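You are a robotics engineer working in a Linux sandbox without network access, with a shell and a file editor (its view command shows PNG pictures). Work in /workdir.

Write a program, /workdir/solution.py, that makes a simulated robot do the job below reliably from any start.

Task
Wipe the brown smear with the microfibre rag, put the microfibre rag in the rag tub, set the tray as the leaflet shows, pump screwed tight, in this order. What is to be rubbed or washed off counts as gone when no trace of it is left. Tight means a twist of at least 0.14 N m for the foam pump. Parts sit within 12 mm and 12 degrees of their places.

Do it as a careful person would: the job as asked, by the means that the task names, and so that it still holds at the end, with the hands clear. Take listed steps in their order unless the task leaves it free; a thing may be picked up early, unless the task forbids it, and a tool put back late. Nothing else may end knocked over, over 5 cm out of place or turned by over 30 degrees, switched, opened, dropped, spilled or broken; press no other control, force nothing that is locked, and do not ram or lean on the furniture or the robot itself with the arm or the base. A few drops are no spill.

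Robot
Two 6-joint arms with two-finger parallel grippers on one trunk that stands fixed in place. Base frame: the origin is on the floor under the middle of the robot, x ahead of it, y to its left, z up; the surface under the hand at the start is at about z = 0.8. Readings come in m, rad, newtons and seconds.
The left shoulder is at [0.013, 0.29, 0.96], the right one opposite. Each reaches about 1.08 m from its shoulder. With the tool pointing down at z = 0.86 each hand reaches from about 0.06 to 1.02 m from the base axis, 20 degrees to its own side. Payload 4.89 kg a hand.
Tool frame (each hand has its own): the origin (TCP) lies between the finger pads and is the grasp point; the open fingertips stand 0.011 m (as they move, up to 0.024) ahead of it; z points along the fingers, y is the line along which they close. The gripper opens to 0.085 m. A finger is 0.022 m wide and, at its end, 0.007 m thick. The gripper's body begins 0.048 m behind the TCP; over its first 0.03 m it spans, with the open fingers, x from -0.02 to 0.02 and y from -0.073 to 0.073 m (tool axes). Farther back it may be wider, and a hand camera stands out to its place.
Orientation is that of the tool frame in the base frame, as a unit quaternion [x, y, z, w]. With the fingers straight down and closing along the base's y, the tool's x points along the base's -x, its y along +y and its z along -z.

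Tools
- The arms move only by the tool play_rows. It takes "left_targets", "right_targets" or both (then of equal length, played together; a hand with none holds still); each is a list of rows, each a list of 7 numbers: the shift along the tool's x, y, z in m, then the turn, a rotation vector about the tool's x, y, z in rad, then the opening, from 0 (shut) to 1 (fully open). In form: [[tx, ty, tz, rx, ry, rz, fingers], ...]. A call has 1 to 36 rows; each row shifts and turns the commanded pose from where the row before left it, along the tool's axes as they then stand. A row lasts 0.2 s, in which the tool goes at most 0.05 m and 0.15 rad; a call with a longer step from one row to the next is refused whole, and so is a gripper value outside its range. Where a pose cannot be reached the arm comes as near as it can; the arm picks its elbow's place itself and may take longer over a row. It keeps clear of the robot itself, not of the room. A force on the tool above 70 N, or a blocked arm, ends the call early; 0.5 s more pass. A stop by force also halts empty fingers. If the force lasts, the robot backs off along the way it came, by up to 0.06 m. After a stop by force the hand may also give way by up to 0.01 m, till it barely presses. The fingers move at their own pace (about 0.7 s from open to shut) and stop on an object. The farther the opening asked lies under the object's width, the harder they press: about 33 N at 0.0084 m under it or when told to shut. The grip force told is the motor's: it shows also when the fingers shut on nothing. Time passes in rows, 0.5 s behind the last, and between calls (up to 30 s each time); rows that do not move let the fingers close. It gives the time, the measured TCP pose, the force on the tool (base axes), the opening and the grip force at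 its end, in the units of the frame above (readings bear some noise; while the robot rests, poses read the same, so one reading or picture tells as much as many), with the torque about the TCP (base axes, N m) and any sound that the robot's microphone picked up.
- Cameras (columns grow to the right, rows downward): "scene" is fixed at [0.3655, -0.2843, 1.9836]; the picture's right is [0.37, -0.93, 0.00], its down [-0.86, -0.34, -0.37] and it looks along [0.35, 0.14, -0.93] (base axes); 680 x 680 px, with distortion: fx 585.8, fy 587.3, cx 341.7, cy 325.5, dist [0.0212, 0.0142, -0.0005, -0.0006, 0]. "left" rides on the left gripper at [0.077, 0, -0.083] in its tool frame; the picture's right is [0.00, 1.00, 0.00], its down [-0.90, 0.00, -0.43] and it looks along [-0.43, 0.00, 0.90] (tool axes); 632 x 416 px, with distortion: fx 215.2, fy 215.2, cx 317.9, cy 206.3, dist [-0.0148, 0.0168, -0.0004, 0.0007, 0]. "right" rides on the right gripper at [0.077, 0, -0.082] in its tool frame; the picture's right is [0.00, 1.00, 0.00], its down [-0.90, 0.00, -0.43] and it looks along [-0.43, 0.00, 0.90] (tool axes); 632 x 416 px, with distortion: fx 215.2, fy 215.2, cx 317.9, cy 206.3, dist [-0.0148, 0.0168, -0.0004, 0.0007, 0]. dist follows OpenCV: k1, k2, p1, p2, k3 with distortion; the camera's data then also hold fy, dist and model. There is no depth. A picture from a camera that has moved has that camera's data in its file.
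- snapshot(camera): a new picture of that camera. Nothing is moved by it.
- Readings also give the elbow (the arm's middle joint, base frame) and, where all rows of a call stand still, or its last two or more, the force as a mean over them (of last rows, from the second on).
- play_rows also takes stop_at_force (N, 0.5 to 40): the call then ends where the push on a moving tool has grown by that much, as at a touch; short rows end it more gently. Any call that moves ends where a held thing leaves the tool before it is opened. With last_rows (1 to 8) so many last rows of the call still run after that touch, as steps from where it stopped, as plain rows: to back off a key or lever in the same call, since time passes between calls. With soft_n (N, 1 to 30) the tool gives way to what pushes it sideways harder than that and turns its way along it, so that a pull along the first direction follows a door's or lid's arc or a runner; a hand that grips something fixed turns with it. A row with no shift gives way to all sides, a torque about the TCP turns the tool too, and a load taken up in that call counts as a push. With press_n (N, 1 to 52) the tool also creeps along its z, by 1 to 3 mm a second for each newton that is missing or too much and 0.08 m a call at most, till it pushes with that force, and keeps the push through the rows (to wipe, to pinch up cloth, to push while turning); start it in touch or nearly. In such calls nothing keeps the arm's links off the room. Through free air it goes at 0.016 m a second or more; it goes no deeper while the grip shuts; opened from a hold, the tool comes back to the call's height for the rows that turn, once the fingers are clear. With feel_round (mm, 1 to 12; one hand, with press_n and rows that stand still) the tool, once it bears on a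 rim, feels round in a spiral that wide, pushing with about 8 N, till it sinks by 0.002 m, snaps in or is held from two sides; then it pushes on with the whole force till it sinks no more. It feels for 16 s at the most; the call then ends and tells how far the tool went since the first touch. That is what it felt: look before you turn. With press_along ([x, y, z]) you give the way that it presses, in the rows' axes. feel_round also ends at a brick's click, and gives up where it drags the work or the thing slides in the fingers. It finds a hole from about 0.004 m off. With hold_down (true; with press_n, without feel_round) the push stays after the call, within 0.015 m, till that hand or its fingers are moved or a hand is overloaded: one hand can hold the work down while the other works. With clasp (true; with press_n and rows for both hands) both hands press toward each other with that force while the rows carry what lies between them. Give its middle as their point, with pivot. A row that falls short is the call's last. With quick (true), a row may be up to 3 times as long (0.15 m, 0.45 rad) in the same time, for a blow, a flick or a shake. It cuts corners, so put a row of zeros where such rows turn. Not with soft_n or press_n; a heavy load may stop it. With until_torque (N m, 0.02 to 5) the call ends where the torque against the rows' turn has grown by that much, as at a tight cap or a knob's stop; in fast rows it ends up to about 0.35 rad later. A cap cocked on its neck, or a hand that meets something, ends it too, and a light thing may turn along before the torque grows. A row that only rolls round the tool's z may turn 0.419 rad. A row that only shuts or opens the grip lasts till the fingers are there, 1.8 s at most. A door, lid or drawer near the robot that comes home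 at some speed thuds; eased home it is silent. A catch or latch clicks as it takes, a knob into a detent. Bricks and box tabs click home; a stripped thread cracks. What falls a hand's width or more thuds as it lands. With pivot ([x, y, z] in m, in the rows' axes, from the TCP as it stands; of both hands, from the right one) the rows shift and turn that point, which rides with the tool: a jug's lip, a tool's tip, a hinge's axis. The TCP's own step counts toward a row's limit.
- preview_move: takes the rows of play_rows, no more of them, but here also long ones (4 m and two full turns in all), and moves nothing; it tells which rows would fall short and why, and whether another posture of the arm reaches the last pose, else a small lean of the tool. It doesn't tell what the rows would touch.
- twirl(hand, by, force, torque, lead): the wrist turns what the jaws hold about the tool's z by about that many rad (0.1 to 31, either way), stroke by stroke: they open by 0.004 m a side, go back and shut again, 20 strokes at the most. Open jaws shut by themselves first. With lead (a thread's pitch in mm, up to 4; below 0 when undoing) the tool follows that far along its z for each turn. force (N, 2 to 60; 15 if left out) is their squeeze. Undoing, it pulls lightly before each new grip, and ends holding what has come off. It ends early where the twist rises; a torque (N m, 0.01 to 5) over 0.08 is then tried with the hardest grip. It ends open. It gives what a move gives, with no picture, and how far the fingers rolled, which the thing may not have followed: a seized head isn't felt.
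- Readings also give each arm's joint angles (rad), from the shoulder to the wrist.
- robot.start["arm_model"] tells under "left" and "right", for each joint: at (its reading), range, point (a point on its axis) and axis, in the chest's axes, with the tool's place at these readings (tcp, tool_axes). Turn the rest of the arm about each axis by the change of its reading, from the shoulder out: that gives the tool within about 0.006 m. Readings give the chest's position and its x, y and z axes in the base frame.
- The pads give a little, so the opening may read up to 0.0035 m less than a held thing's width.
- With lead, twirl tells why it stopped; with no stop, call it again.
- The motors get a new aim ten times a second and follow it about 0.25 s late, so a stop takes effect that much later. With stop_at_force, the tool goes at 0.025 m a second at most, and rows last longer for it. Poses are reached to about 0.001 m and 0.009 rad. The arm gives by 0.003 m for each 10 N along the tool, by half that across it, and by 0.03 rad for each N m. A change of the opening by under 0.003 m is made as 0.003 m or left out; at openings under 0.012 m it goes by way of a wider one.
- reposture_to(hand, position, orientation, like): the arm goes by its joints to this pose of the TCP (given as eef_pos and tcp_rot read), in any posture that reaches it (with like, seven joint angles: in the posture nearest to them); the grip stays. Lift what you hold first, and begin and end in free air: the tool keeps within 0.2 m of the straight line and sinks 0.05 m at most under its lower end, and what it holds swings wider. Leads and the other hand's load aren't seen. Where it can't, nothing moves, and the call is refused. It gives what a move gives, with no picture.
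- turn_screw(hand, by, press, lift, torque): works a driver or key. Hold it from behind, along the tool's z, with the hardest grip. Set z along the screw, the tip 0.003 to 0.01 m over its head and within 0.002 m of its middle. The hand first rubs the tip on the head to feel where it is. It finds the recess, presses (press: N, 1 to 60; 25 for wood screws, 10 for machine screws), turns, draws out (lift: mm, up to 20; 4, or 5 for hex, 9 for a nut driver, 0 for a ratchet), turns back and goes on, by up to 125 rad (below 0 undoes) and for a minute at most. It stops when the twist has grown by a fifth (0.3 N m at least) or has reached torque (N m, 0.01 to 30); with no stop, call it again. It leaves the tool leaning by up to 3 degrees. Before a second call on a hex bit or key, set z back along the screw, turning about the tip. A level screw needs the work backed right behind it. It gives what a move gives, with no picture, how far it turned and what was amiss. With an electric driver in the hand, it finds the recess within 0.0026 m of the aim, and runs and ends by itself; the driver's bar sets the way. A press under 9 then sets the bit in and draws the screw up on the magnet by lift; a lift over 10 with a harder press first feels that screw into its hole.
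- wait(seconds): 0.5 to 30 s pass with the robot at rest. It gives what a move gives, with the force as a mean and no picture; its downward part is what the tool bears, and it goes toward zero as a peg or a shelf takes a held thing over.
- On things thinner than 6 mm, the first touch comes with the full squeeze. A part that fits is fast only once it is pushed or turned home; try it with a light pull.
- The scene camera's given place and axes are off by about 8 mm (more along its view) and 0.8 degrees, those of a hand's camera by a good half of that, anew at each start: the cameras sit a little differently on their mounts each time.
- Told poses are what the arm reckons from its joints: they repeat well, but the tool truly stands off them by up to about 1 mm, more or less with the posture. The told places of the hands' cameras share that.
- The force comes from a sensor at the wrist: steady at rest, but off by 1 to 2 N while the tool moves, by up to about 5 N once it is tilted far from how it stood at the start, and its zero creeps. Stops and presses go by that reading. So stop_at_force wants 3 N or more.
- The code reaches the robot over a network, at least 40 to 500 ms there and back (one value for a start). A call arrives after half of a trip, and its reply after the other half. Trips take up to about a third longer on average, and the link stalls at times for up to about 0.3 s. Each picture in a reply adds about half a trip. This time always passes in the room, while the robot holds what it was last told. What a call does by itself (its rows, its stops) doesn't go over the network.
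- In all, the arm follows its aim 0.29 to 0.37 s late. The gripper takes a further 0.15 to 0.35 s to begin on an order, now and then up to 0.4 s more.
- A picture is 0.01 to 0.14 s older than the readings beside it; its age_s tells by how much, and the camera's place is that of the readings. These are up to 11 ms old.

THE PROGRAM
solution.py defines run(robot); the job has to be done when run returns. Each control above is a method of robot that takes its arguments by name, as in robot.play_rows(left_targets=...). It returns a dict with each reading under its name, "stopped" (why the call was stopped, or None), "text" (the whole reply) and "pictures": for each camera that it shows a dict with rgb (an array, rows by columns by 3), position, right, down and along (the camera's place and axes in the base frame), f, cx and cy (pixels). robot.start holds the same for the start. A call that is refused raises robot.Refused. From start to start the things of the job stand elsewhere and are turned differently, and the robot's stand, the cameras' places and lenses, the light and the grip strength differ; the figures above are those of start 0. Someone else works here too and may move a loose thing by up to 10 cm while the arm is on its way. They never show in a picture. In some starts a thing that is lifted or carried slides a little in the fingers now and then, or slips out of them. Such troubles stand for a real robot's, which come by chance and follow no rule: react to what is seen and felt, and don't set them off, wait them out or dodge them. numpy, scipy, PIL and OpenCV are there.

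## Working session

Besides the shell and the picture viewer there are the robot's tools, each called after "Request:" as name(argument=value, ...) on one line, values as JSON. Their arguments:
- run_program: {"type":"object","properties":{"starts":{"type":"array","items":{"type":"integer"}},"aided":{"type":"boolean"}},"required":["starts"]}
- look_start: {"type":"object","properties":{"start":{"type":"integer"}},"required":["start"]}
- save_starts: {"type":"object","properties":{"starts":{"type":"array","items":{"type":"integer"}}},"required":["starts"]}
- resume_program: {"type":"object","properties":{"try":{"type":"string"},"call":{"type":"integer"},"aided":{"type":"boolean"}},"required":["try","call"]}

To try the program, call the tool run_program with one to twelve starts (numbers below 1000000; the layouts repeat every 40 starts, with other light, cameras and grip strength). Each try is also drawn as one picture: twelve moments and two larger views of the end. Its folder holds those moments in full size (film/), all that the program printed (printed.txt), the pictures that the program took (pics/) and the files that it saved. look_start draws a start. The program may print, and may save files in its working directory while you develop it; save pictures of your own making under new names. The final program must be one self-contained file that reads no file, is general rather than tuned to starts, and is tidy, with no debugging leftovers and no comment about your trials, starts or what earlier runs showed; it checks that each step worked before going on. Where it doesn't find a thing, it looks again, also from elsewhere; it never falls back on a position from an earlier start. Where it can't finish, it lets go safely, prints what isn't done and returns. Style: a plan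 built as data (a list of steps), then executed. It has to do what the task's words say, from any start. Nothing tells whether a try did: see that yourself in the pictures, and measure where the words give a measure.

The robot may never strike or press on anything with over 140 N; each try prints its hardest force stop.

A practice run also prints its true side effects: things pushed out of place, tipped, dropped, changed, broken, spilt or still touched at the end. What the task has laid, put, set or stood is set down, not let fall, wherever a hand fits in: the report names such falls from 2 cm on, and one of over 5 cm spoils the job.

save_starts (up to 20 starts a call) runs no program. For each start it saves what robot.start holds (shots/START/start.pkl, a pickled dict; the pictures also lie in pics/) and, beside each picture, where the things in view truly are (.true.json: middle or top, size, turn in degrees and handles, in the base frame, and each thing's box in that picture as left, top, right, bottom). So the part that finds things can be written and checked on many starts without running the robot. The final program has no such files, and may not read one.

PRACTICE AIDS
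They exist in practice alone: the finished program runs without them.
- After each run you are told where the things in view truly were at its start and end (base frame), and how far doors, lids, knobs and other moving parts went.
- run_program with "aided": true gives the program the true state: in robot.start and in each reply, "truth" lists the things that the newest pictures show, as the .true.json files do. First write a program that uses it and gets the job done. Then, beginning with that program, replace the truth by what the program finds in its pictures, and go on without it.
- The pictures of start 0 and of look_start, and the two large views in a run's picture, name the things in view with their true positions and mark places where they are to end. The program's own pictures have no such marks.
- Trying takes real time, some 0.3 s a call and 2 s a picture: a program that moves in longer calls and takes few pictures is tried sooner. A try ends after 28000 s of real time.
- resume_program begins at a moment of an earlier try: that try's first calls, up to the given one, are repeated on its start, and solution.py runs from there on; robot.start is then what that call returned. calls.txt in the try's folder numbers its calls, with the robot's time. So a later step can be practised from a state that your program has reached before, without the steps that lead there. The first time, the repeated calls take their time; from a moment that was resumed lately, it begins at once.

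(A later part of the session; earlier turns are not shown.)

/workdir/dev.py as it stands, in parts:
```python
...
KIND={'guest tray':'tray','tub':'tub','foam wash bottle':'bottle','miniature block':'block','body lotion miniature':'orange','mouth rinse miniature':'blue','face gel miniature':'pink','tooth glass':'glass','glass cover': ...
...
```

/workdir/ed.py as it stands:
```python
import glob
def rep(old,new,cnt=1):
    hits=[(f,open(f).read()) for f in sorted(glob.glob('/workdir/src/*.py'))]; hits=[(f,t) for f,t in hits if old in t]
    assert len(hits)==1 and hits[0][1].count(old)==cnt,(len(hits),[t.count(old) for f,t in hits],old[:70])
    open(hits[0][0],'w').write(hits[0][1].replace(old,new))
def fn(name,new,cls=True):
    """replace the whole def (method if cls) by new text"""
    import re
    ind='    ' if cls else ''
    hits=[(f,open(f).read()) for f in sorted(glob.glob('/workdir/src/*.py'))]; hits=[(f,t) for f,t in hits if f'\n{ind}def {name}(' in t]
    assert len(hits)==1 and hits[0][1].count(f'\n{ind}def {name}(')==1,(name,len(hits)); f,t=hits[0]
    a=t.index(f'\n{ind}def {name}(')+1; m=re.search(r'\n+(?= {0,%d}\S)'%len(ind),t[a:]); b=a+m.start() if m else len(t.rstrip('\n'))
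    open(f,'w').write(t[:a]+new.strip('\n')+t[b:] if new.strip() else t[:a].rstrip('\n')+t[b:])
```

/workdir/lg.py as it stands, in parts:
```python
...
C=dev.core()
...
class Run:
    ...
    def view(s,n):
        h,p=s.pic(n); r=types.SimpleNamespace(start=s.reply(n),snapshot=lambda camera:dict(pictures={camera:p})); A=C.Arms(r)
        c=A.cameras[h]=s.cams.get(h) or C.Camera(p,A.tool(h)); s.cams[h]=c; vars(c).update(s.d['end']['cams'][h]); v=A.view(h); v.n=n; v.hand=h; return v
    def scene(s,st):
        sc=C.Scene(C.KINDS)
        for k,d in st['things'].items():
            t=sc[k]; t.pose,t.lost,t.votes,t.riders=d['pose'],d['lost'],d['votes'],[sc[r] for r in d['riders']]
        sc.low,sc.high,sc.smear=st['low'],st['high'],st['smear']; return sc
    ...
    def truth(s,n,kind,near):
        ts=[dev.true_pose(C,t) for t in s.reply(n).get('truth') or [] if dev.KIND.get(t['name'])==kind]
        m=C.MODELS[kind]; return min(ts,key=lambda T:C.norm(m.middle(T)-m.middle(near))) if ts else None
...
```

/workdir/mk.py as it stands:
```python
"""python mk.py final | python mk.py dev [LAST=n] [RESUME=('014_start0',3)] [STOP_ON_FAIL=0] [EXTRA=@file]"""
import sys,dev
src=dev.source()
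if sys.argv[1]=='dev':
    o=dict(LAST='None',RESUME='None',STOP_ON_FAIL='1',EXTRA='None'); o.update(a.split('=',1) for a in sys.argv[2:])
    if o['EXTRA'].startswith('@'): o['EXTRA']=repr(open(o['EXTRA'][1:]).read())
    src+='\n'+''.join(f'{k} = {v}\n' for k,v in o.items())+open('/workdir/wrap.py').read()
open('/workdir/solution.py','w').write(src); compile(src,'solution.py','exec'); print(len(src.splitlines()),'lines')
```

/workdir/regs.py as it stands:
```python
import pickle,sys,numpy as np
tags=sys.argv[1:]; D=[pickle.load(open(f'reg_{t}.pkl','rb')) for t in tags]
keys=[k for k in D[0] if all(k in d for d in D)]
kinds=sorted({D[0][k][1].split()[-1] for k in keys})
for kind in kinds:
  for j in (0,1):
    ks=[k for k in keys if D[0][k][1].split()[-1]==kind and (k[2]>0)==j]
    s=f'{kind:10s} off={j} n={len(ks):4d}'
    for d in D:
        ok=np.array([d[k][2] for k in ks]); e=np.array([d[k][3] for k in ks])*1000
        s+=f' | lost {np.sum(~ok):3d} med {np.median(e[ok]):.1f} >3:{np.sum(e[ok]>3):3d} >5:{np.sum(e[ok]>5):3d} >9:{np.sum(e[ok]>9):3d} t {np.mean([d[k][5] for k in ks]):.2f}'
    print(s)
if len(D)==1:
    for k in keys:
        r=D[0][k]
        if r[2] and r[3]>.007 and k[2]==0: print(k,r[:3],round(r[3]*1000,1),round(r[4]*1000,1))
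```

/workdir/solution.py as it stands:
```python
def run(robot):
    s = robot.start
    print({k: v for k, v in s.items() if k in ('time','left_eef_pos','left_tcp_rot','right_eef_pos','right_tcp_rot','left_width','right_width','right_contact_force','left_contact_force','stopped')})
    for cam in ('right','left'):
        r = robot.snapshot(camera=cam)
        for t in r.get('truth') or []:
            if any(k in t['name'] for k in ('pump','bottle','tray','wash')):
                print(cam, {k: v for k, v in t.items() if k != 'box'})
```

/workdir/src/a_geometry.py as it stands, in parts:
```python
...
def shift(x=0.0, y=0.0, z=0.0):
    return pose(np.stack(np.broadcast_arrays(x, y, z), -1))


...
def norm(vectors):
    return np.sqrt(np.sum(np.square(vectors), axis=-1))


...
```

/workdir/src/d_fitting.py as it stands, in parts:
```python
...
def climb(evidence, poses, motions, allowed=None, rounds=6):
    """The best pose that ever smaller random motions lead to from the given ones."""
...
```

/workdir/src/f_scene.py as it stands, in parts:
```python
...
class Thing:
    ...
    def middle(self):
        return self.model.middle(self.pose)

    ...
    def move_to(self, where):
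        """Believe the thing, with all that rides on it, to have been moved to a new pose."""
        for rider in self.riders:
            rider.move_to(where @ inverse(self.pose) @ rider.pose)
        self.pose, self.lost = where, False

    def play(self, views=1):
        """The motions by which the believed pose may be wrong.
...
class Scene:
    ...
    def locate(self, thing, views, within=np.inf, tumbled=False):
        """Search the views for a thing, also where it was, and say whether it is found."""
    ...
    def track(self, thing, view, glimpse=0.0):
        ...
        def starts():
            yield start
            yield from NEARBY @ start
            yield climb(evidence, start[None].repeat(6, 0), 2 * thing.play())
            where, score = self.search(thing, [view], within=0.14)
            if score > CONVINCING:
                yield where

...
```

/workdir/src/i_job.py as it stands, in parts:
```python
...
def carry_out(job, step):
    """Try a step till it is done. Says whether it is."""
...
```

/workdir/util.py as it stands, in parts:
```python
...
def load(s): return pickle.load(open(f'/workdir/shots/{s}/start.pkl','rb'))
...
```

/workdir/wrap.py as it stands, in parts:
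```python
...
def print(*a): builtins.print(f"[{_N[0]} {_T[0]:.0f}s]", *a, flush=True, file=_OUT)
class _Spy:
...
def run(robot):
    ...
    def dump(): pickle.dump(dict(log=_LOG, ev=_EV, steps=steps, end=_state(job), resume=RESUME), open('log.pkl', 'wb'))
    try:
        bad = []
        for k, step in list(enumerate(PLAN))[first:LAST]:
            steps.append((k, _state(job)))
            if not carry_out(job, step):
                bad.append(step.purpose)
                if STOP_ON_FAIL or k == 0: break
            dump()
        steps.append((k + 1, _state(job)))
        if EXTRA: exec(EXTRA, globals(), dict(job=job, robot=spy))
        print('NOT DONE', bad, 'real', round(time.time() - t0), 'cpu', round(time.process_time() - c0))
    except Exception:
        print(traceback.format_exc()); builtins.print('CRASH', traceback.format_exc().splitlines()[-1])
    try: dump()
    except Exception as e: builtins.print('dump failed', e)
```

```bash
cd /workdir && python - <<'E'
from ed import *
rep("""            yield from NEARBY @ start
            yield climb(evidence, start[None].repeat(6, 0), 2 * thing.play())
""","""            yield climb(evidence, start[None].repeat(6, 0), 2 * thing.play())
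            yield from NEARBY @ start
""")
E
(python reg.py new2_b '03[0-8]_*,046_*,054_*' bottle,pump > o1.txt 2>&1 & python reg.py new2_o '036_*,038_*,046_*' glass,cover,dish,soap,block,orange,blue,pink,tray,tub > o2.txt 2>&1; wait); python regs.py old_o new2_o;  python regs.py old_b new2_b
```

```text
block      off=0 n= 130 | lost   3 med 0.8 >3:  9 >5:  2 >9:  2 t 0.04 | lost   3 med 0.8 >3:  9 >5:  2 >9:  2 t 0.05
block      off=1 n= 390 | lost  11 med 1.3 >3: 56 >5: 13 >9:  3 t 0.06 | lost   9 med 1.3 >3: 52 >5: 13 >9:  3 t 0.06
cover      off=0 n= 301 | lost   0 med 0.6 >3:  0 >5:  0 >9:  0 t 0.02 | lost   0 med 0.6 >3:  0 >5:  0 >9:  0 t 0.02
cover      off=1 n= 903 | lost   0 med 0.8 >3:  6 >5:  0 >9:  0 t 0.02 | lost   0 med 0.8 >3:  6 >5:  0 >9:  0 t 0.02
dish       off=0 n=  77 | lost   0 med 0.8 >3:  1 >5:  0 >9:  0 t 0.02 | lost   0 med 0.8 >3:  1 >5:  0 >9:  0 t 0.02
dish       off=1 n= 231 | lost   0 med 1.5 >3: 34 >5:  6 >9:  1 t 0.03 | lost   0 med 1.3 >3: 33 >5:  6 >9:  1 t 0.03
glass      off=0 n= 217 | lost   3 med 0.8 >3:  1 >5:  0 >9:  0 t 0.02 | lost   3 med 0.8 >3:  1 >5:  0 >9:  0 t 0.02
glass      off=1 n= 651 | lost 148 med 1.1 >3: 53 >5: 14 >9: 10 t 0.07 | lost   9 med 0.9 >3: 24 >5:  2 >9:  1 t 0.06
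miniature  off=0 n= 370 | lost   0 med 0.7 >3:  0 >5:  0 >9:  0 t 0.02 | lost   0 med 0.7 >3:  0 >5:  0 >9:  0 t 0.02
miniature  off=1 n=1110 | lost   9 med 1.0 >3: 70 >5: 13 >9:  2 t 0.04 | lost   0 med 0.9 >3: 45 >5:  6 >9:  1 t 0.04
soap       off=0 n= 110 | lost   0 med 0.9 >3:  0 >5:  0 >9:  0 t 0.01 | lost   0 med 0.9 >3:  0 >5:  0 >9:  0 t 0.01
soap       off=1 n= 330 | lost   0 med 1.1 >3: 30 >5:  5 >9:  0 t 0.01 | lost   0 med 1.1 >3: 31 >5:  7 >9:  2 t 0.01
tray       off=0 n= 190 | lost   0 med 0.7 >3:  0 >5:  0 >9:  0 t 0.04 | lost   0 med 0.7 >3:  0 >5:  0 >9:  0 t 0.04
tray       off=1 n= 570 | lost   0 med 0.7 >3:  4 >5:  0 >9:  0 t 0.04 | lost   0 med 0.7 >3:  4 >5:  0 >9:  0 t 0.03
tub        off=0 n=  98 | lost   0 med 1.1 >3:  1 >5:  0 >9:  0 t 0.05 | lost   0 med 1.1 >3:  1 >5:  0 >9:  0 t 0.06
tub        off=1 n= 294 | lost   0 med 1.2 >3: 13 >5:  0 >9:  0 t 0.05 | lost   0 med 1.2 >3: 13 >5:  0 >9:  0 t 0.06
bottle     off=0 n= 344 | lost   0 med 1.0 >3:  9 >5:  4 >9:  0 t 0.02 | lost   0 med 1.0 >3:  9 >5:  4 >9:  0 t 0.02
bottle     off=1 n=1032 | lost  10 med 2.1 >3:334 >5:134 >9:  3 t 0.04 | lost   0 med 2.1 >3:333 >5:140 >9:  1 t 0.03
pump       off=0 n= 486 | lost 207 med 1.1 >3:  8 >5:  2 >9:  1 t 0.09 | lost 206 med 1.1 >3:  9 >5:  2 >9:  1 t 0.14
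pump       off=1 n=1458 | lost 678 med 2.0 >3:203 >5: 32 >9:  7 t 0.09 | lost 637 med 1.9 >3:173 >5: 16 >9:  5 t 0.14
```

```bash
cd /workdir && cat > regl.py <<'E'
import os; os.environ['OMP_NUM_THREADS']='1'
from lg import *
import time
tag=sys.argv[1]; out={}
for d in sorted(f for g in sys.argv[2].split(',') for f in glob.glob(f'runs/{g}/log.pkl')):
    name=d.split('/')[1]; R=Run(name); cache={}
    if R.d['resume']: continue
    sn=[m for m in sorted(R.log) if R.log[m]['name']=='snapshot']
    for i,e in enumerate(R.ev):
        k=C.KINDS[e['thing']] if e['what']=='locate' else None
        if k not in dev.KIND.values() or k=='tray': continue
        before=[m for m in sn if m<=e['n']]
        survey=len(before)==10
        if len(before)<10: continue
        ns=before if survey else before[-3:]
        W0=e['state']['things'][e['thing']]['pose']
        if not survey and (not e['out'] or ns[-1]-ns[0]>8): continue
        if e['after'] is None: continue
        Ts=[T for n in ns for T in [R.truth(n,k,e['after'])] if T is not None]
        if not Ts: continue
        m=C.MODELS[k]; T=min(Ts,key=lambda T:C.norm(m.middle(T)-m.middle(e['after'])))
        cache={n:cache[n] if n in cache else R.view(n) for n in ns}
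        sc=R.scene(e['state']); t=sc[e['thing']]; C.RANDOM=np.random.default_rng(i)
        t0=time.process_time(); ok=sc.locate(t,[cache[n] for n in ns],tumbled=not survey)
        Ts=[T for n in ns for T in [R.truth(n,k,t.pose)] if T is not None] if t.pose is not None else []
        err=min([C.norm((m.middle(t.pose)-m.middle(T))[:2]) for T in Ts] or [9])
        out[name,i,int(not survey)]=(e['n'],e['thing'],ok,err,0,time.process_time()-t0)
pickle.dump(out,open(f'reg_{tag}.pkl','wb')); print(len(out))
E
(SRC=/workdir/src_bak52 timeout 570 python regl.py old_l '038_*,046_*' > o1.txt 2>&1 & timeout 570 python regl.py new_l '038_*,046_*' > o2.txt 2>&1; wait); tail -n 2 o1.txt o2.txt; sed -i 's/    s=f.{kind:10s} off/    if not ks: continue\n&/' regs.py; python regs.py old_l new_l
```

```text
==> o1.txt <==
235

==> o2.txt <==
235
block      off=0 n=  16 | lost   0 med 0.6 >3:  0 >5:  0 >9:  0 t 1.13 | lost   0 med 0.7 >3:  0 >5:  0 >9:  0 t 1.27
block      off=1 n=   1 | lost   0 med 0.4 >3:  0 >5:  0 >9:  0 t 0.40 | lost   0 med 0.4 >3:  0 >5:  0 >9:  0 t 0.40
bottle     off=0 n=  16 | lost   0 med 1.1 >3:  1 >5:  0 >9:  0 t 1.01 | lost   0 med 1.0 >3:  0 >5:  0 >9:  0 t 1.21
cover      off=0 n=  32 | lost   0 med 0.8 >3:  0 >5:  0 >9:  0 t 0.85 | lost   0 med 0.8 >3:  0 >5:  0 >9:  0 t 0.88
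dish       off=0 n=  16 | lost   0 med 1.8 >3:  2 >5:  1 >9:  0 t 0.77 | lost   0 med 2.0 >3:  2 >5:  0 >9:  0 t 0.89
dish       off=1 n=   1 | lost   0 med 0.7 >3:  0 >5:  0 >9:  0 t 0.23 | lost   0 med 0.7 >3:  0 >5:  0 >9:  0 t 0.23
glass      off=0 n=  32 | lost   0 med 1.1 >3:  0 >5:  0 >9:  0 t 1.01 | lost   0 med 1.1 >3:  0 >5:  0 >9:  0 t 1.12
glass      off=1 n=   4 | lost   0 med 0.8 >3:  0 >5:  0 >9:  0 t 1.33 | lost   0 med 1.0 >3:  0 >5:  0 >9:  0 t 1.34
miniature  off=0 n=  48 | lost   0 med 1.0 >3:  3 >5:  0 >9:  0 t 0.88 | lost   0 med 1.0 >3:  2 >5:  0 >9:  0 t 1.01
pump       off=0 n=  13 | lost   1 med 1.3 >3:  3 >5:  3 >9:  0 t 2.51 | lost   1 med 1.3 >3:  2 >5:  2 >9:  0 t 3.26
pump       off=1 n=  24 | lost   2 med 1.0 >3:  2 >5:  2 >9:  2 t 0.83 | lost   2 med 1.1 >3:  2 >5:  2 >9:  2 t 1.00
soap       off=0 n=  16 | lost   0 med 1.4 >3:  0 >5:  0 >9:  0 t 0.79 | lost   0 med 1.4 >3:  1 >5:  0 >9:  0 t 0.89
tub        off=0 n=  16 | lost   0 med 1.5 >3:  0 >5:  0 >9:  0 t 0.88 | lost   0 med 1.5 >3:  0 >5:  0 >9:  0 t 0.87
```

```bash
cd /workdir && cat > x1.txt <<'E'
_st = Job.stroke; _c = [0]
def _bad(self, hand, angle, screwing, _st=_st, _c=_c):
    _c[0] += 1
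    if _c[0] == 1 or (screwing and self.screwed > 4 and _c[-1] != -1):
        if _c[0] > 1: _c.append(-1)
        print('FAULT', self.screwed); b = self.scene['bottle']; b.move_to(shift(.0137, -.013) @ b.pose)
    return _st(self, hand, angle, screwing)
Job.stroke = _bad
carry_out(job, PLAN[8]); carry_out(job, PLAN[9])
E
python - <<'E'
import pickle
d=pickle.load(open('/workdir/runs/054_start2105/log.pkl','rb')); print([(k,s['n']) for k,s in d['steps']])
E
python mk.py dev "RESUME=('054_start2105',8)" LAST=8 EXTRA=@x1.txt && sed -i 's/steps.append((k + 1, _state(job)))/steps.append((99, _state(job)))/' solution.py
```

```text
[(0, 0), (1, 23), (2, 63), (3, 81), (4, 90), (5, 90), (6, 90), (7, 107), (8, 130), (9, 188)]
2407 lines
```

Request:
resume_program(try="054_start2105", call=130, aided=true)

```text
start 2105: the program ran to its end; ended at 602 s after 97 calls; force stops 0; side effects: none; picture: runs/056_start2105/film.png
truly, at the start (base frame, m): microfibre rag middle [0.757, -0.116, 0.807], its own corners [[0.65, -0.08, 0.805], [0.647, -0.093, 0.808], [0.843, -0.055, 0.807], [0.847, -0.053, 0.805]], 53% lying open; brown smear middle [0.678, 0.185, 0.8], turned -90.0 degrees; tub top [0.772, 0.395, 0.804], turned -99.0 degrees; guest tray middle [0.761, -0.116, 0.812], turned -88.0 degrees; foam wash bottle middle [1.04, -0.379, 0.862], turned 168.0 degrees; miniature block middle [0.973, -0.522, 0.812], turned -80.0 degrees; body lotion miniature middle [0.818, -0.472, 0.841], turned -5.0 degrees; mouth rinse miniature middle [0.594, -0.431, 0.841], turned 16.0 degrees; face gel miniature middle [0.686, -0.364, 0.841], turned 77.0 degrees; tooth glass middle [0.834, 0.211, 0.843], turned 171.0 degrees; glass cover middle [0.744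, 0.212, 0.808], turned 93.0 degrees; tooth glass middle [0.898, 0.104, 0.843], turned -65.0 degrees; glass cover middle [0.7, 0.113, 0.808], turned -25.0 degrees; china dish middle [0.632, -0.648, 0.808], turned -67.0 degrees; guest soap middle [0.868, -0.542, 0.811], turned 159.0 degrees; foam pump middle [0.661, -0.531, 0.817], turned 20.0 degrees
truly, at the end (base frame, m): microfibre rag middle [0.767, 0.403, 0.818], its own corners [[0.744, 0.456, 0.805], [0.727, 0.451, 0.806], [0.79, 0.46, 0.805], [0.788, 0.45, 0.805]], 27% lying open; guest tray middle [0.761, -0.116, 0.812], turned -88.0 degrees; foam wash bottle middle [0.843, -0.113, 0.866], turned -89.0 degrees; miniature block middle [0.973, -0.522, 0.812], turned -80.0 degrees; body lotion miniature middle [0.818, -0.472, 0.841], turned -5.0 degrees; mouth rinse miniature middle [0.594, -0.431, 0.841], turned 16.0 degrees; face gel miniature middle [0.686, -0.364, 0.841], turned 77.0 degrees; tooth glass middle [0.834, 0.211, 0.843], turned 171.0 degrees; glass cover middle [0.532, 0.269, 0.808], turned 95.0 degrees; tooth glass middle [0.898, 0.104, 0.843], turned -65.0 degrees; glass cover middle [0.535, 0.029, 0.808], turned -18.0 degrees; china dish middle [0.632, -0.648, 0.808], turned -67.0 degrees; guest soap middle [0.868, -0.542, 0.811], turned 159.0 degrees; foam pump middle [0.836, -0.114, 0.904], turned -84.0 degrees; pump stand middle [0.873, -0.335, 0.851], turned -90.0 degrees; tray leaflet middle [1.06, -0.083, 0.933], turned -89.0 degrees
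```

```bash
cd /workdir && cat runs/056_start2105/out.txt | cut -c1-200
```

```text
[138 361s] FAULT 0.0
[146 378s] setback (screw the pump tight): the pump was not gripped: stopped in row 13 (right hand): the force on the tool changed by as much as was asked; the commanded pose now lies on the row's lin
[148 382s] the bottle is 0.021 m from where it was
[183 482s] FAULT 5.779954223876068
[191 501s] setback (screw the pump tight): the pump was not gripped: stopped in row 3 (right hand): the force on the tool changed by as much as was asked; the commanded pose now lies on the row's line
[193 504s] the bottle is 0.019 m from where it was
[222 588s] the pump is tight after 9.5 rad, under a twist of 0.26 N m
[225 596s] done: screw the pump tight
[227 601s] done: put the bottle in its place
[227 601s] NOT DONE [] real 314 cpu 18
```

```bash
cd /workdir && python mk.py dev STOP_ON_FAIL=0 && cat ev.sh fin.py | head -60
```

```text
2407 lines
#!/bin/bash
# only the unusual lines
for d in runs/$1_start*; do echo -n "${d#*start}: "; grep -v "done: \|\] take " $d/out.txt | sed -e 's/ miniature//g; s/setback //; s/the //g; s/ [0-9]*s\]/]/; s/pump is tight after/tight/; s/, under a twist of//; s/ m from where it was//; s/NOT DONE \[\] //; s/ m above its place//' | tr '\n' ';' | cut -c1-${W:-700}; echo; done
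"""end errors (mm / deg) against the true tray, from the last truth in an aided log"""
from lg import *
SH={'bottle':'bot','pump':'pump','dish':'dish','soap':'soap','right glass':'rg','left glass':'lg','right cover':'rc','left cover':'lc','block':'blk','orange miniature':'or','blue miniature':'bl','pink miniature':'pk'}
for d in sorted(sum([glob.glob(f'runs/{a}*/log.pkl') for a in sys.argv[1:]],[])):
    R=Run(d.split('/')[1]); last={}
    for n in sorted(R.log):
        tr=R.log[n]['reply'].get('truth') or []
        for k in {t['name'] for t in tr}:
            ts=[t for t in tr if t['name']==k]
            if k in dev.KIND and (len(ts)>1 or dev.KIND[k] not in('glass','cover')): last[dev.KIND[k]]=ts
    if 'tray' not in last: continue
    P={'tray':dev.true_pose(C,last['tray'][0])}; o=[]
    for name,(sup,place,_) in C.SEATS.items():
        P[name]=P[sup]@(C.shift(z=.0175) if name=='pump' else place); k=C.KINDS[name]; m=C.MODELS[k]
        if k not in last: continue
        e=min(m.error(dev.true_pose(C,t),P[name]) for t in last[k])
        o.append(f"{SH[name]} {e[0]*1000:.0f}/{np.degrees(e[1]):.0f}" if e[0]<.03 else '')
    print(R.name,' '.join(o))
```

Request:
run_program(starts=[2123,2124,2128,2129,2133,2136,2138,2141], aided=true)

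```text
start 2123: the program ran to its end; ended at 955 s after 424 calls; force stops 0; side effects: wt stand was pushed out of place; picture: runs/057_start2123/film.png
truly, at the start (base frame, m): microfibre rag middle [0.631, 0.087, 0.807], its own corners [[0.536, 0.146, 0.805], [0.53, 0.135, 0.808], [0.729, 0.125, 0.807], [0.733, 0.126, 0.805]], 53% lying open; brown smear middle [0.678, 0.285, 0.8], turned -90.0 degrees; tub top [0.724, 0.477, 0.804], turned -89.0 degrees; guest tray middle [0.635, 0.086, 0.812], turned -102.0 degrees; foam wash bottle middle [0.7, -0.457, 0.862], turned -80.0 degrees; miniature block middle [0.614, -0.232, 0.812], turned 7.0 degrees; body lotion miniature middle [0.774, -0.169, 0.841], turned 100.0 degrees; mouth rinse miniature middle [0.684, -0.368, 0.841], turned -101.0 degrees; face gel miniature middle [0.967, -0.333, 0.841], turned -12.0 degrees; tooth glass middle [1.037, 0.301, 0.843], turned 113.0 degrees; glass cover middle [0.813, 0.324, 0.808], turned 8.0 degrees; tooth glass middle [0.909, 0.321, 0.843], turned -77.0 degrees; glass cover middle [0.878, 0.129, 0.808], turned -83.0 degrees; china dish middle [0.468, -0.346, 0.808], turned 116.0 degrees; guest soap middle [0.9, -0.443, 0.811], turned -115.0 degrees; foam pump middle [0.799, -0.322, 0.817], turned 176.0 degrees
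truly, at the end (base frame, m): microfibre rag middle [0.72, 0.475, 0.817], its own corners [[0.716, 0.435, 0.805], [0.746, 0.425, 0.805], [0.636, 0.47, 0.805], [0.648, 0.469, 0.805]], 30% lying open; tub top [0.724, 0.482, 0.804], turned -90.0 degrees; guest tray middle [0.633, 0.083, 0.812], turned -101.0 degrees; foam wash bottle middle [0.718, 0.067, 0.866], turned -101.0 degrees; miniature block middle [0.556, 0.098, 0.816], turned 79.0 degrees; body lotion miniature middle [0.563, 0.138, 0.85], turned -100.0 degrees; mouth rinse miniature middle [0.556, 0.099, 0.85], turned -101.0 degrees; face gel miniature middle [0.548, 0.06, 0.85], turned -102.0 degrees; tooth glass middle [0.632, -0.009, 0.847], turned 79.0 degrees; glass cover middle [0.632, -0.009, 0.884], turned 5.0 degrees; tooth glass middle [0.668, 0.167, 0.847], turned -102.0 degrees; glass cover middle [0.669, 0.167, 0.884], turned -81.0 degrees; china dish middle [0.633, 0.083, 0.812], turned 79.0 degrees; guest soap middle [0.629, 0.084, 0.819], turned -102.0 degrees; foam pump middle [0.71, 0.068, 0.904], turned -99.0 degrees

start 2124: the program ran to its end; ended at 750 s after 332 calls; force stops 0; side effects: none; picture: runs/057_start2124/film.png
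truly, at the start (base frame, m): microfibre rag middle [0.64, -0.086, 0.807], its own corners [[0.537, -0.043, 0.805], [0.533, -0.055, 0.808], [0.731, -0.033, 0.807], [0.735, -0.031, 0.805]], 53% lying open; brown smear middle [0.578, 0.185, 0.8], turned -90.0 degrees; tub top [0.64, 0.397, 0.804], turned -92.0 degrees; guest tray middle [0.644, -0.087, 0.812], turned -93.0 degrees; foam wash bottle middle [0.667, -0.492, 0.862], turned 81.0 degrees; miniature block middle [0.396, -0.418, 0.812], turned -16.0 degrees; body lotion miniature middle [0.871, -0.495, 0.841], turned -75.0 degrees; mouth rinse miniature middle [0.562, -0.569, 0.841], turned -107.0 degrees; face gel miniature middle [0.889, -0.329, 0.841], turned -83.0 degrees; tooth glass middle [0.756, 0.159, 0.843], turned 94.0 degrees; glass cover middle [0.644, 0.155, 0.808], turned 146.0 degrees; tooth glass middle [0.934, 0.204, 0.843], turned -78.0 degrees; glass cover middle [0.63, 0.255, 0.808], turned -179.0 degrees; china dish middle [0.418, -0.549, 0.808], turned -29.0 degrees; guest soap middle [0.627, -0.285, 0.811], turned -7.0 degrees; foam pump middle [0.666, -0.361, 0.811], turned -122.0 degrees
truly, at the end (base frame, m): microfibre rag middle [0.638, 0.396, 0.819], its own corners [[0.653, 0.332, 0.805], [0.701, 0.329, 0.805], [0.572, 0.362, 0.806], [0.585, 0.372, 0.805]], 31% lying open; guest tray middle [0.644, -0.087, 0.812], turned -93.0 degrees; foam wash bottle middle [0.729, -0.091, 0.866], turned -95.0 degrees; miniature block middle [0.565, -0.084, 0.816], turned 87.0 degrees; body lotion miniature middle [0.567, -0.045, 0.85], turned -93.0 degrees; mouth rinse miniature middle [0.565, -0.084, 0.85], turned -90.0 degrees; face gel miniature middle [0.563, -0.125, 0.85],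 turned -95.0 degrees; tooth glass middle [0.658, -0.178, 0.847], turned 70.0 degrees; glass cover middle [0.658, -0.177, 0.884], turned 132.0 degrees; tooth glass middle [0.667, 0.002, 0.847], turned -103.0 degrees; glass cover middle [0.667, 0.003, 0.884], turned 173.0 degrees; china dish middle [0.643, -0.088, 0.812], turned 88.0 degrees; guest soap middle [0.643, -0.087, 0.819], turned 88.0 degrees; foam pump middle [0.722, -0.09, 0.904], turned -94.0 degrees

start 2128: the program ran to its end; ended at 765 s after 334 calls; force stops 0; side effects: none; picture: runs/057_start2128/film.png
truly, at the start (base frame, m): microfibre rag middle [0.695, -0.138, 0.807], its own corners [[0.587, -0.106, 0.805], [0.585, -0.118, 0.808], [0.779, -0.076, 0.807], [0.783, -0.074, 0.805]], 53% lying open; brown smear middle [0.628, 0.135, 0.8], turned -90.0 degrees; tub top [0.677, 0.371, 0.804], turned -72.0 degrees; guest tray middle [0.699, -0.138, 0.812], turned -87.0 degrees; foam wash bottle middle [0.68, -0.68, 0.862], turned -72.0 degrees; miniature block middle [0.656, -0.47, 0.812], turned 155.0 degrees; body lotion miniature middle [0.701, -0.573, 0.841], turned -4.0 degrees; mouth rinse miniature middle [0.439, -0.456, 0.841], turned -62.0 degrees; face gel miniature middle [0.75, -0.342, 0.841], turned -11.0 degrees; tooth glass middle [0.928, 0.14, 0.843], turned -13.0 degrees; glass cover middle [0.797, 0.135, 0.808], turned 26.0 degrees; tooth glass middle [0.684, 0.196, 0.843], turned -179.0 degrees; glass cover middle [0.686, 0.11, 0.808], turned -158.0 degrees; china dish middle [0.807, -0.503, 0.808], turned 64.0 degrees; guest soap middle [0.964, -0.542, 0.811], turned 33.0 degrees; foam pump middle [0.545, -0.373, 0.811], turned -61.0 degrees
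truly, at the end (base frame, m): microfibre rag middle [0.673, 0.377, 0.818], its own corners [[0.632, 0.391, 0.805], [0.62, 0.365, 0.81], [0.659, 0.435, 0.805], [0.675, 0.432, 0.805]], 28% lying open; tub top [0.677, 0.371, 0.804], turned -72.0 degrees; guest tray middle [0.699, -0.138, 0.812], turned -87.0 degrees; foam wash bottle middle [0.782, -0.135, 0.866], turned -88.0 degrees; miniature block middle [0.62, -0.144, 0.816], turned -87.0 degrees; body lotion miniature middle [0.617, -0.104, 0.85], turned -87.0 degrees; mouth rinse miniature middle [0.62, -0.143, 0.85], turned -85.0 degrees; face gel miniature middle [0.623, -0.184, 0.85], turned -86.0 degrees; tooth glass middle [0.721, -0.226, 0.847], turned -32.0 degrees; glass cover middle [0.721, -0.225, 0.884], turned 1.0 degrees; tooth glass middle [0.712, -0.048, 0.847], turned 179.0 degrees; glass cover middle [0.711, -0.048, 0.884], turned -158.0 degrees; china dish middle [0.699, -0.138, 0.812], turned 93.0 degrees; guest soap middle [0.7, -0.139, 0.819], turned 92.0 degrees; foam pump middle [0.774, -0.136, 0.904], turned -86.0 degrees

start 2129: the program ran to its end; ended at 743 s after 334 calls; force stops 0; side effects: none; picture: runs/057_start2129/film.png
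truly, at the start (base frame, m): microfibre rag middle [0.599, -0.103, 0.807], its own corners [[0.492, -0.069, 0.805], [0.49, -0.081, 0.808], [0.685, -0.042, 0.807], [0.689, -0.04, 0.805]], 53% lying open; brown smear middle [0.628, 0.185, 0.8], turned -90.0 degrees; tub top [0.694, 0.392, 0.804], turned -92.0 degrees; guest tray middle [0.603, -0.103, 0.812], turned -88.0 degrees; foam wash bottle middle [0.784, -0.415, 0.862], turned 164.0 degrees; miniature block middle [0.649, -0.377, 0.812], turned -105.0 degrees; body lotion miniature middle [0.44, -0.409, 0.841], turned -138.0 degrees; mouth rinse miniature middle [0.628, -0.613, 0.841], turned -161.0 degrees; face gel miniature middle [0.641, -0.495, 0.841], turned 157.0 degrees; tooth glass middle [0.753, 0.188, 0.843], turned -178.0 degrees; glass cover middle [0.879, 0.173, 0.808], turned -82.0 degrees; tooth glass middle [0.654, 0.215, 0.843], turned 166.0 degrees; glass cover middle [0.555, 0.146, 0.808], turned 98.0 degrees; china dish middle [0.512, -0.495, 0.808], turned -7.0 degrees; guest soap middle [0.986, -0.452, 0.811], turned 4.0 degrees; foam pump middle [0.523, -0.35, 0.811], turned -24.0 degrees
truly, at the end (base frame, m): microfibre rag middle [0.693, 0.382, 0.816], its own corners [[0.721, 0.338, 0.806], [0.73, 0.352, 0.808], [0.665, 0.326, 0.805], [0.671, 0.327, 0.805]], 34% lying open; guest tray middle [0.603, -0.103, 0.812], turned -88.0 degrees; foam wash bottle middle [0.687, -0.1, 0.866], turned -89.0 degrees; miniature block middle [0.524, -0.105, 0.816], turned -88.0 degrees; body lotion miniature middle [0.523, -0.066, 0.85], turned -88.0 degrees; mouth rinse miniature middle [0.525, -0.105, 0.85], turned -87.0 degrees; face gel miniature middle [0.525, -0.145, 0.85], turned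 -87.0 degrees; tooth glass middle [0.624, -0.191, 0.847], turned 155.0 degrees; glass cover middle [0.624, -0.191, 0.884], turned -111.0 degrees; tooth glass middle [0.619, -0.013, 0.847], turned 148.0 degrees; glass cover middle [0.618, -0.013, 0.884], turned 88.0 degrees; china dish middle [0.603, -0.102, 0.812], turned 92.0 degrees; guest soap middle [0.602, -0.1, 0.819], turned 91.0 degrees; foam pump middle [0.679, -0.1, 0.904], turned -91.0 degrees

start 2133: the program ran to its end; ended at 742 s after 337 calls; force stops 0; side effects: none; picture: runs/057_start2133/film.png
truly, at the start (base frame, m): microfibre rag middle [0.629, -0.11, 0.807], its own corners [[0.524, -0.072, 0.805], [0.521, -0.084, 0.808], [0.717, -0.052, 0.807], [0.721, -0.05, 0.805]], 53% lying open; brown smear middle [0.678, 0.185, 0.8], turned -90.0 degrees; tub top [0.867, 0.355, 0.804], turned -78.0 degrees; guest tray middle [0.633, -0.11, 0.812], turned -90.0 degrees; foam wash bottle middle [0.787, -0.472, 0.862], turned -18.0 degrees; miniature block middle [0.51, -0.342, 0.812], turned 150.0 degrees; body lotion miniature middle [0.568, -0.479, 0.841], turned -8.0 degrees; mouth rinse miniature middle [0.705, -0.594, 0.841], turned 178.0 degrees; face gel miniature middle [0.945, -0.514, 0.841], turned -8.0 degrees; tooth glass middle [0.845, 0.032, 0.843], turned 155.0 degrees; glass cover middle [0.895, 0.157, 0.808], turned -163.0 degrees; tooth glass middle [0.612, 0.174, 0.843], turned 92.0 degrees; glass cover middle [0.706, 0.098, 0.808], turned -23.0 degrees; china dish middle [0.708, -0.36, 0.808], turned -91.0 degrees; guest soap middle [0.787, -0.316, 0.811], turned -162.0 degrees; foam pump middle [1.002, -0.393, 0.811], turned 24.0 degrees
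truly, at the end (base frame, m): microfibre rag middle [0.867, 0.358, 0.818], its own corners [[0.821, 0.381, 0.805], [0.799, 0.37, 0.805], [0.886, 0.412, 0.809], [0.884, 0.41, 0.805]], 31% lying open; tub top [0.867, 0.355, 0.804], turned -78.0 degrees; guest tray middle [0.633, -0.11, 0.812], turned -90.0 degrees; foam wash bottle middle [0.718, -0.111, 0.866], turned -91.0 degrees; miniature block middle [0.555, -0.109, 0.816], turned 90.0 degrees; body lotion miniature middle [0.555, -0.069, 0.85], turned -90.0 degrees; mouth rinse miniature middle [0.555, -0.109, 0.85], turned -90.0 degrees; face gel miniature middle [0.555, -0.148, 0.85], turned -88.0 degrees; tooth glass middle [0.65, -0.199, 0.847], turned -165.0 degrees; glass cover middle [0.649, -0.02, 0.884], turned 179.0 degrees; tooth glass middle [0.649, -0.021, 0.847], turned 70.0 degrees; glass cover middle [0.65, -0.2, 0.884], turned -72.0 degrees; china dish middle [0.633, -0.11, 0.812], turned -90.0 degrees; guest soap middle [0.634, -0.11, 0.819], turned -91.0 degrees; foam pump middle [0.71, -0.111, 0.904], turned -91.0 degrees

start 2136: the program ran to its end; ended at 737 s after 327 calls; force stops 0; side effects: none; picture: runs/057_start2136/film.png
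truly, at the start (base frame, m): microfibre rag middle [0.697, -0.035, 0.807], its own corners [[0.587, -0.011, 0.805], [0.586, -0.023, 0.808], [0.776, 0.035, 0.807], [0.78, 0.037, 0.805]], 53% lying open; brown smear middle [0.678, 0.235, 0.8], turned -90.0 degrees; tub top [0.814, 0.457, 0.804], turned -118.0 degrees; guest tray middle [0.701, -0.034, 0.812], turned -82.0 degrees; foam wash bottle middle [0.79, -0.286, 0.862], turned 36.0 degrees; miniature block middle [0.533, -0.344, 0.812], turned -71.0 degrees; body lotion miniature middle [0.996, -0.302, 0.841], turned -178.0 degrees; mouth rinse miniature middle [0.645, -0.285, 0.841], turned 62.0 degrees; face gel miniature middle [0.698, -0.255, 0.841], turned 68.0 degrees; tooth glass middle [0.622, 0.205, 0.843], turned 136.0 degrees; glass cover middle [0.769, 0.202, 0.808], turned -10.0 degrees; tooth glass middle [0.919, 0.29, 0.843], turned 4.0 degrees; glass cover middle [0.901, 0.217, 0.808], turned -89.0 degrees; china dish middle [0.806, -0.575, 0.808], turned -119.0 degrees; guest soap middle [0.565, -0.48, 0.811], turned 46.0 degrees; foam pump middle [0.91, -0.381, 0.811], turned -63.0 degrees
truly, at the end (base frame, m): microfibre rag middle [0.822, 0.467, 0.818], its own corners [[0.814, 0.532, 0.805], [0.786, 0.532, 0.805], [0.854, 0.511, 0.805], [0.846, 0.51, 0.805]], 30% lying open; tub top [0.814, 0.457, 0.804], turned -118.0 degrees; guest tray middle [0.701, -0.034, 0.812], turned -82.0 degrees; foam wash bottle middle [0.786, -0.023, 0.866], turned -83.0 degrees; miniature block middle [0.622, -0.046, 0.816], turned -82.0 degrees; body lotion miniature middle [0.618, -0.007, 0.85], turned -82.0 degrees; mouth rinse miniature middle [0.622, -0.046, 0.85], turned -86.0 degrees; face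 gel miniature middle [0.627, -0.085, 0.85], turned -82.0 degrees; tooth glass middle [0.707, 0.056, 0.847], turned 122.0 degrees; glass cover middle [0.731, -0.122, 0.884], turned -14.0 degrees; tooth glass middle [0.731, -0.121, 0.847], turned -15.0 degrees; glass cover middle [0.707, 0.055, 0.884], turned -104.0 degrees; china dish middle [0.701, -0.035, 0.812], turned -82.0 degrees; guest soap middle [0.701, -0.034, 0.819], turned 95.0 degrees; foam pump middle [0.778, -0.025, 0.904], turned -81.0 degrees

start 2138: the program ran to its end; ended at 804 s after 342 calls; force stops 0; side effects: none; picture: runs/057_start2138/film.png
truly, at the start (base frame, m): microfibre rag middle [0.709, -0.05, 0.807], its own corners [[0.603, -0.012, 0.805], [0.6, -0.024, 0.808], [0.797, 0.008, 0.807], [0.801, 0.01, 0.805]], 53% lying open; brown smear middle [0.628, 0.235, 0.8], turned -90.0 degrees; tub top [0.675, 0.418, 0.804], turned -105.0 degrees; guest tray middle [0.713, -0.05, 0.812], turned -90.0 degrees; foam wash bottle middle [0.818, -0.401, 0.862], turned 48.0 degrees; miniature block middle [0.495, -0.358, 0.812], turned 69.0 degrees; body lotion miniature middle [0.574, -0.452, 0.841], turned -12.0 degrees; mouth rinse miniature middle [0.92, -0.306, 0.841], turned -159.0 degrees; face gel miniature middle [0.63, -0.242, 0.841], turned 82.0 degrees; tooth glass middle [0.787, 0.189, 0.843], turned 4.0 degrees; glass cover middle [0.593, 0.216, 0.808], turned -87.0 degrees; tooth glass middle [0.757, 0.267, 0.843], turned -87.0 degrees; glass cover middle [0.946, 0.275, 0.808], turned -91.0 degrees; china dish middle [0.677, -0.532, 0.808], turned 43.0 degrees; guest soap middle [0.811, -0.598, 0.811], turned 44.0 degrees; foam pump middle [0.684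, -0.322, 0.817], turned -113.0 degrees
truly, at the end (base frame, m): microfibre rag middle [0.667, 0.427, 0.816], its own corners [[0.656, 0.37, 0.806], [0.688, 0.355, 0.805], [0.591, 0.402, 0.805], [0.617, 0.398, 0.805]], 33% lying open; tub top [0.676, 0.428, 0.804], turned -106.0 degrees; guest tray middle [0.713, -0.05, 0.812], turned -90.0 degrees; foam wash bottle middle [0.798, -0.048, 0.866], turned -91.0 degrees; miniature block middle [0.634, -0.05, 0.816], turned 90.0 degrees; body lotion miniature middle [0.634, -0.01, 0.85], turned -91.0 degrees; mouth rinse miniature middle [0.634, -0.05, 0.85], turned -91.0 degrees; face gel miniature middle [0.635, -0.091, 0.85], turned -88.0 degrees; tooth glass middle [0.73, -0.138, 0.847], turned -16.0 degrees; glass cover middle [0.731, 0.038, 0.884], turned -99.0 degrees; tooth glass middle [0.731, 0.039, 0.847], turned -91.0 degrees; glass cover middle [0.731, -0.139, 0.884], turned -113.0 degrees; china dish middle [0.712, -0.05, 0.812], turned -90.0 degrees; guest soap middle [0.712, -0.05, 0.819], turned 90.0 degrees; foam pump middle [0.791, -0.048, 0.904], turned -91.0 degrees

start 2141: the program ran to its end; ended at 731 s after 339 calls; force stops 0; side effects: none; picture: runs/057_start2141/film.png
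truly, at the start (base frame, m): microfibre rag middle [0.659, -0.11, 0.807], its own corners [[0.553, -0.074, 0.805], [0.55, -0.087, 0.808], [0.745, -0.051, 0.807], [0.75, -0.049, 0.805]], 53% lying open; brown smear middle [0.578, 0.185, 0.8], turned -90.0 degrees; tub top [0.552, 0.368, 0.804], turned -124.0 degrees; guest tray middle [0.663, -0.11, 0.812], turned -89.0 degrees; foam wash bottle middle [0.789, -0.526, 0.862], turned -12.0 degrees; miniature block middle [0.59, -0.418, 0.812], turned -62.0 degrees; body lotion miniature middle [0.674, -0.305, 0.841], turned -48.0 degrees; mouth rinse miniature middle [0.682, -0.396, 0.841], turned -161.0 degrees; face gel miniature middle [0.562, -0.318, 0.841], turned 178.0 degrees; tooth glass middle [0.729, 0.117, 0.843], turned -40.0 degrees; glass cover middle [0.852, 0.166, 0.808], turned -73.0 degrees; tooth glass middle [0.765, 0.259, 0.843], turned 57.0 degrees; glass cover middle [0.539, 0.141, 0.808], turned -137.0 degrees; china dish middle [0.568, -0.58, 0.808], turned 161.0 degrees; guest soap middle [0.371, -0.436, 0.811], turned -176.0 degrees; foam pump middle [0.807, -0.329, 0.819], turned 135.0 degrees
truly, at the end (base frame, m): microfibre rag middle [0.544, 0.349, 0.816], its own corners [[0.543, 0.308, 0.805], [0.561, 0.305, 0.805], [0.497, 0.329, 0.805], [0.519, 0.343, 0.805]], 28% lying open; tub top [0.552, 0.372, 0.804], turned -121.0 degrees; guest tray middle [0.663, -0.11, 0.812], turned -89.0 degrees; foam wash bottle middle [0.746, -0.11, 0.866], turned -89.0 degrees; miniature block middle [0.583, -0.113, 0.816], turned -89.0 degrees; body lotion miniature middle [0.582, -0.073, 0.85], turned -89.0 degrees; mouth rinse miniature middle [0.582, -0.114, 0.85], turned -91.0 degrees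; face gel miniature middle [0.583, -0.154, 0.85], turned -90.0 degrees; tooth glass middle [0.679, -0.021, 0.847], turned -55.0 degrees; glass cover middle [0.684, -0.201, 0.884], turned -96.0 degrees; tooth glass middle [0.684, -0.2, 0.847], turned 37.0 degrees; glass cover middle [0.679, -0.021, 0.884], turned -123.0 degrees; china dish middle [0.662, -0.11, 0.812], turned -88.0 degrees; guest soap middle [0.664, -0.11, 0.819], turned -87.0 degrees; foam pump middle [0.739, -0.11, 0.904], turned -88.0 degrees; rag tub middle [0.552, 0.372, 0.822], turned -121.0 degrees
```

```bash
cd /workdir && W=900 ./ev.sh 057; python fin.py 057; grep -n "" runs/057_start2123/out.txt | cut -c1-170 | sed -n 1,45p
```

```text
2123: [47] (clear smear): right cover was not gripped: fingers stand 0.0544 m apart;[50] right cover is 0.082;[167] (screw pump tight): bottle was not gripped: stopped in row 3 (right hand): force on tool changed by as much as was asked; commanded pose now lies on row's line, as far along as tool got;[181] (screw pump tight): bottle was not gripped: stopped in row 3 (right hand): force on tool changed by as much as was asked; commanded pose now lies on row's line, as far along as tool got;[196] (screw pump tight): bottle was not gripped: stopped in row 5 (right hand): force on tool changed by as much as was asked; commanded pose now lies on row's line, as far along as tool got;[260] tight 9.5 rad 0.70 N m;[289] soap has caught 0.012;[424] real 1578 cpu 114;

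2124: [32] pump is 0.016;[165] tight 9.4 rad 0.63 N m;[332] real 1175 cpu 78;

2128: [166] tight 9.5 rad 0.26 N m;[304] blue has caught 0.018;[306] blue has caught 0.018;[308] blue has caught 0.018;[334] real 1220 cpu 79;

2129: [171] tight 9.5 rad 0.26 N m;[334] real 1212 cpu 78;

2133: [173] tight 9.4 rad 0.60 N m;[337] real 1213 cpu 78;

2136: [167] tight 9.5 rad 0.49 N m;[327] real 1219 cpu 81;

2138: [26] left glass is 0.068;[175] tight 9.5 rad 0.57 N m;[342] real 1342 cpu 84;

2141: [177] tight 9.5 rad 0.72 N m;[339] real 1255 cpu 85;

057_start2123 bot 2/0 pump 2/2 dish 0/0 soap 4/1 rg 2/0 lg 1/0 rc 2/0 lc 2/0 blk 1/0 or 1/1 bl 1/0 pk 1/1
057_start2124 bot 1/2 pump 2/1 dish 1/1 soap 1/1 rg 2/0 lg 1/0 rc 1/0 lc 2/0 blk 1/0 or 2/0 bl 1/3 pk 2/2
057_start2128 bot 2/1 pump 3/1 dish 0/0 soap 1/1 rg 1/0 lg 1/0 rc 1/0 lc 1/0 blk 2/0 or 2/0 bl 1/2 pk 2/1
057_start2129 bot 1/1 pump 1/3 dish 1/0 soap 3/1 rg 1/0 lg 2/0 rc 1/0 lc 1/0 blk 1/0 or 1/0 bl 2/1 pk 1/1
057_start2133 bot 1/1 pump 1/1 dish 0/0 soap 1/1 rg 1/0 lg 2/0 rc 2/0 lc 2/0 blk 2/0 or 2/0 bl 2/0 pk 2/2
057_start2136 bot 1/1 pump 2/1 dish 1/0 soap 0/3 rg 1/0 lg 1/0 rc 3/0 lc 2/0 blk 1/0 or 2/0 bl 1/4 pk 1/0
057_start2138 bot 2/1 pump 2/1 dish 1/0 soap 1/0 rg 1/0 lg 1/0 rc 1/0 lc 1/0 blk 0/0 or 0/1 bl 0/1 pk 2/2
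057_start2141 bot 2/0 pump 2/1 dish 1/1 soap 1/2 rg 2/0 lg 1/0 rc 3/0 lc 1/0 blk 2/0 or 2/0 bl 3/2 pk 3/1
1:[39 109s] done: find the things
2:[42 121s] take right cover left cost 0.27 w 0.058 tilt 0 roll -0.2 to None
3:[47 130s] setback (clear the smear): the right cover was not gripped: the fingers stand 0.0544 m apart
4:[50 133s] the right cover is 0.082 m from where it was
5:[56 144s] take right cover left cost 0.15 w 0.058 tilt 0 roll 2.0 to None
6:[86 196s] done: clear the smear
7:[106 272s] done: wipe the smear
8:[114 287s] done: put the rag in the tub
9:[114 287s] done: leave the tub in its place
10:[120 302s] done: leave the tray in its place
11:[125 313s] take bottle right cost 0.09 w 0.054 tilt 0 roll 1.4 to the tray
12:[137 333s] done: stand the bottle on the tray
13:[145 356s] take pump right cost 2.51 w 0.0366 tilt 35 roll -1.5 to the bottle
14:[160 389s] done: put the pump in the bottle
15:[167 400s] setback (screw the pump tight): the bottle was not gripped: stopped in row 3 (right hand): the force on the tool changed by as much as was asked; the comman
16:[181 439s] setback (screw the pump tight): the bottle was not gripped: stopped in row 3 (right hand): the force on the tool changed by as much as was asked; the comman
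17:[196 479s] setback (screw the pump tight): the bottle was not gripped: stopped in row 5 (right hand): the force on the tool changed by as much as was asked; the comman
18:[260 644s] the pump is tight after 9.5 rad, under a twist of 0.70 N m
19:[263 652s] done: screw the pump tight
20:[263 652s] done: put the bottle in its place
21:[266 658s] take dish right cost 1.22 w 0.078 tilt 20 roll -0.7 to the tray
22:[278 678s] done: put the dish in its place
23:[280 683s] take soap right cost 1.37 w 0.0596 tilt 20 roll 0.3 to the dish
24:[289 701s] the soap has caught 0.012 m above its place
25:[294 708s] done: put the soap in its place
26:[297 718s] take right glass left cost 1.40 w 0.05 tilt 30 roll -2.7 to the tray
27:[309 741s] done: put the right glass in its place
28:[311 746s] take left glass left cost 0.19 w 0.05 tilt 0 roll -1.5 to the tray
29:[323 764s] done: put the left glass in its place
30:[325 767s] take right cover left cost 0.25 w 0.058 tilt 0 roll -1.4 to the right glass
31:[339 792s] done: put the right cover in its place
32:[341 797s] take left cover left cost 0.28 w 0.058 tilt 0 roll -1.3 to the left glass
33:[355 820s] done: put the left cover in its place
34:[358 826s] take block right cost 0.20 w 0.042 tilt 0 roll -0.0 to the tray
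35:[370 848s] done: put the block in its place
36:[374 854s] take orange miniature right cost 0.18 w 0.027 tilt 0 roll -0.3 to the block
37:[386 879s] done: put the orange miniature in its place
38:[390 886s] take blue miniature right cost 0.09 w 0.027 tilt 0 roll -1.8 to the block
39:[402 908s] done: put the blue miniature in its place
40:[406 916s] take pink miniature right cost 0.52 w 0.027 tilt 10 roll -2.7 to the block
41:[418 939s] done: put the pink miniature in its place
42:[423 950s] done: check the tray
43:[424 955s] done: clear the hands
44:[424 955s] NOT DONE [] real 1578 cpu 114
```

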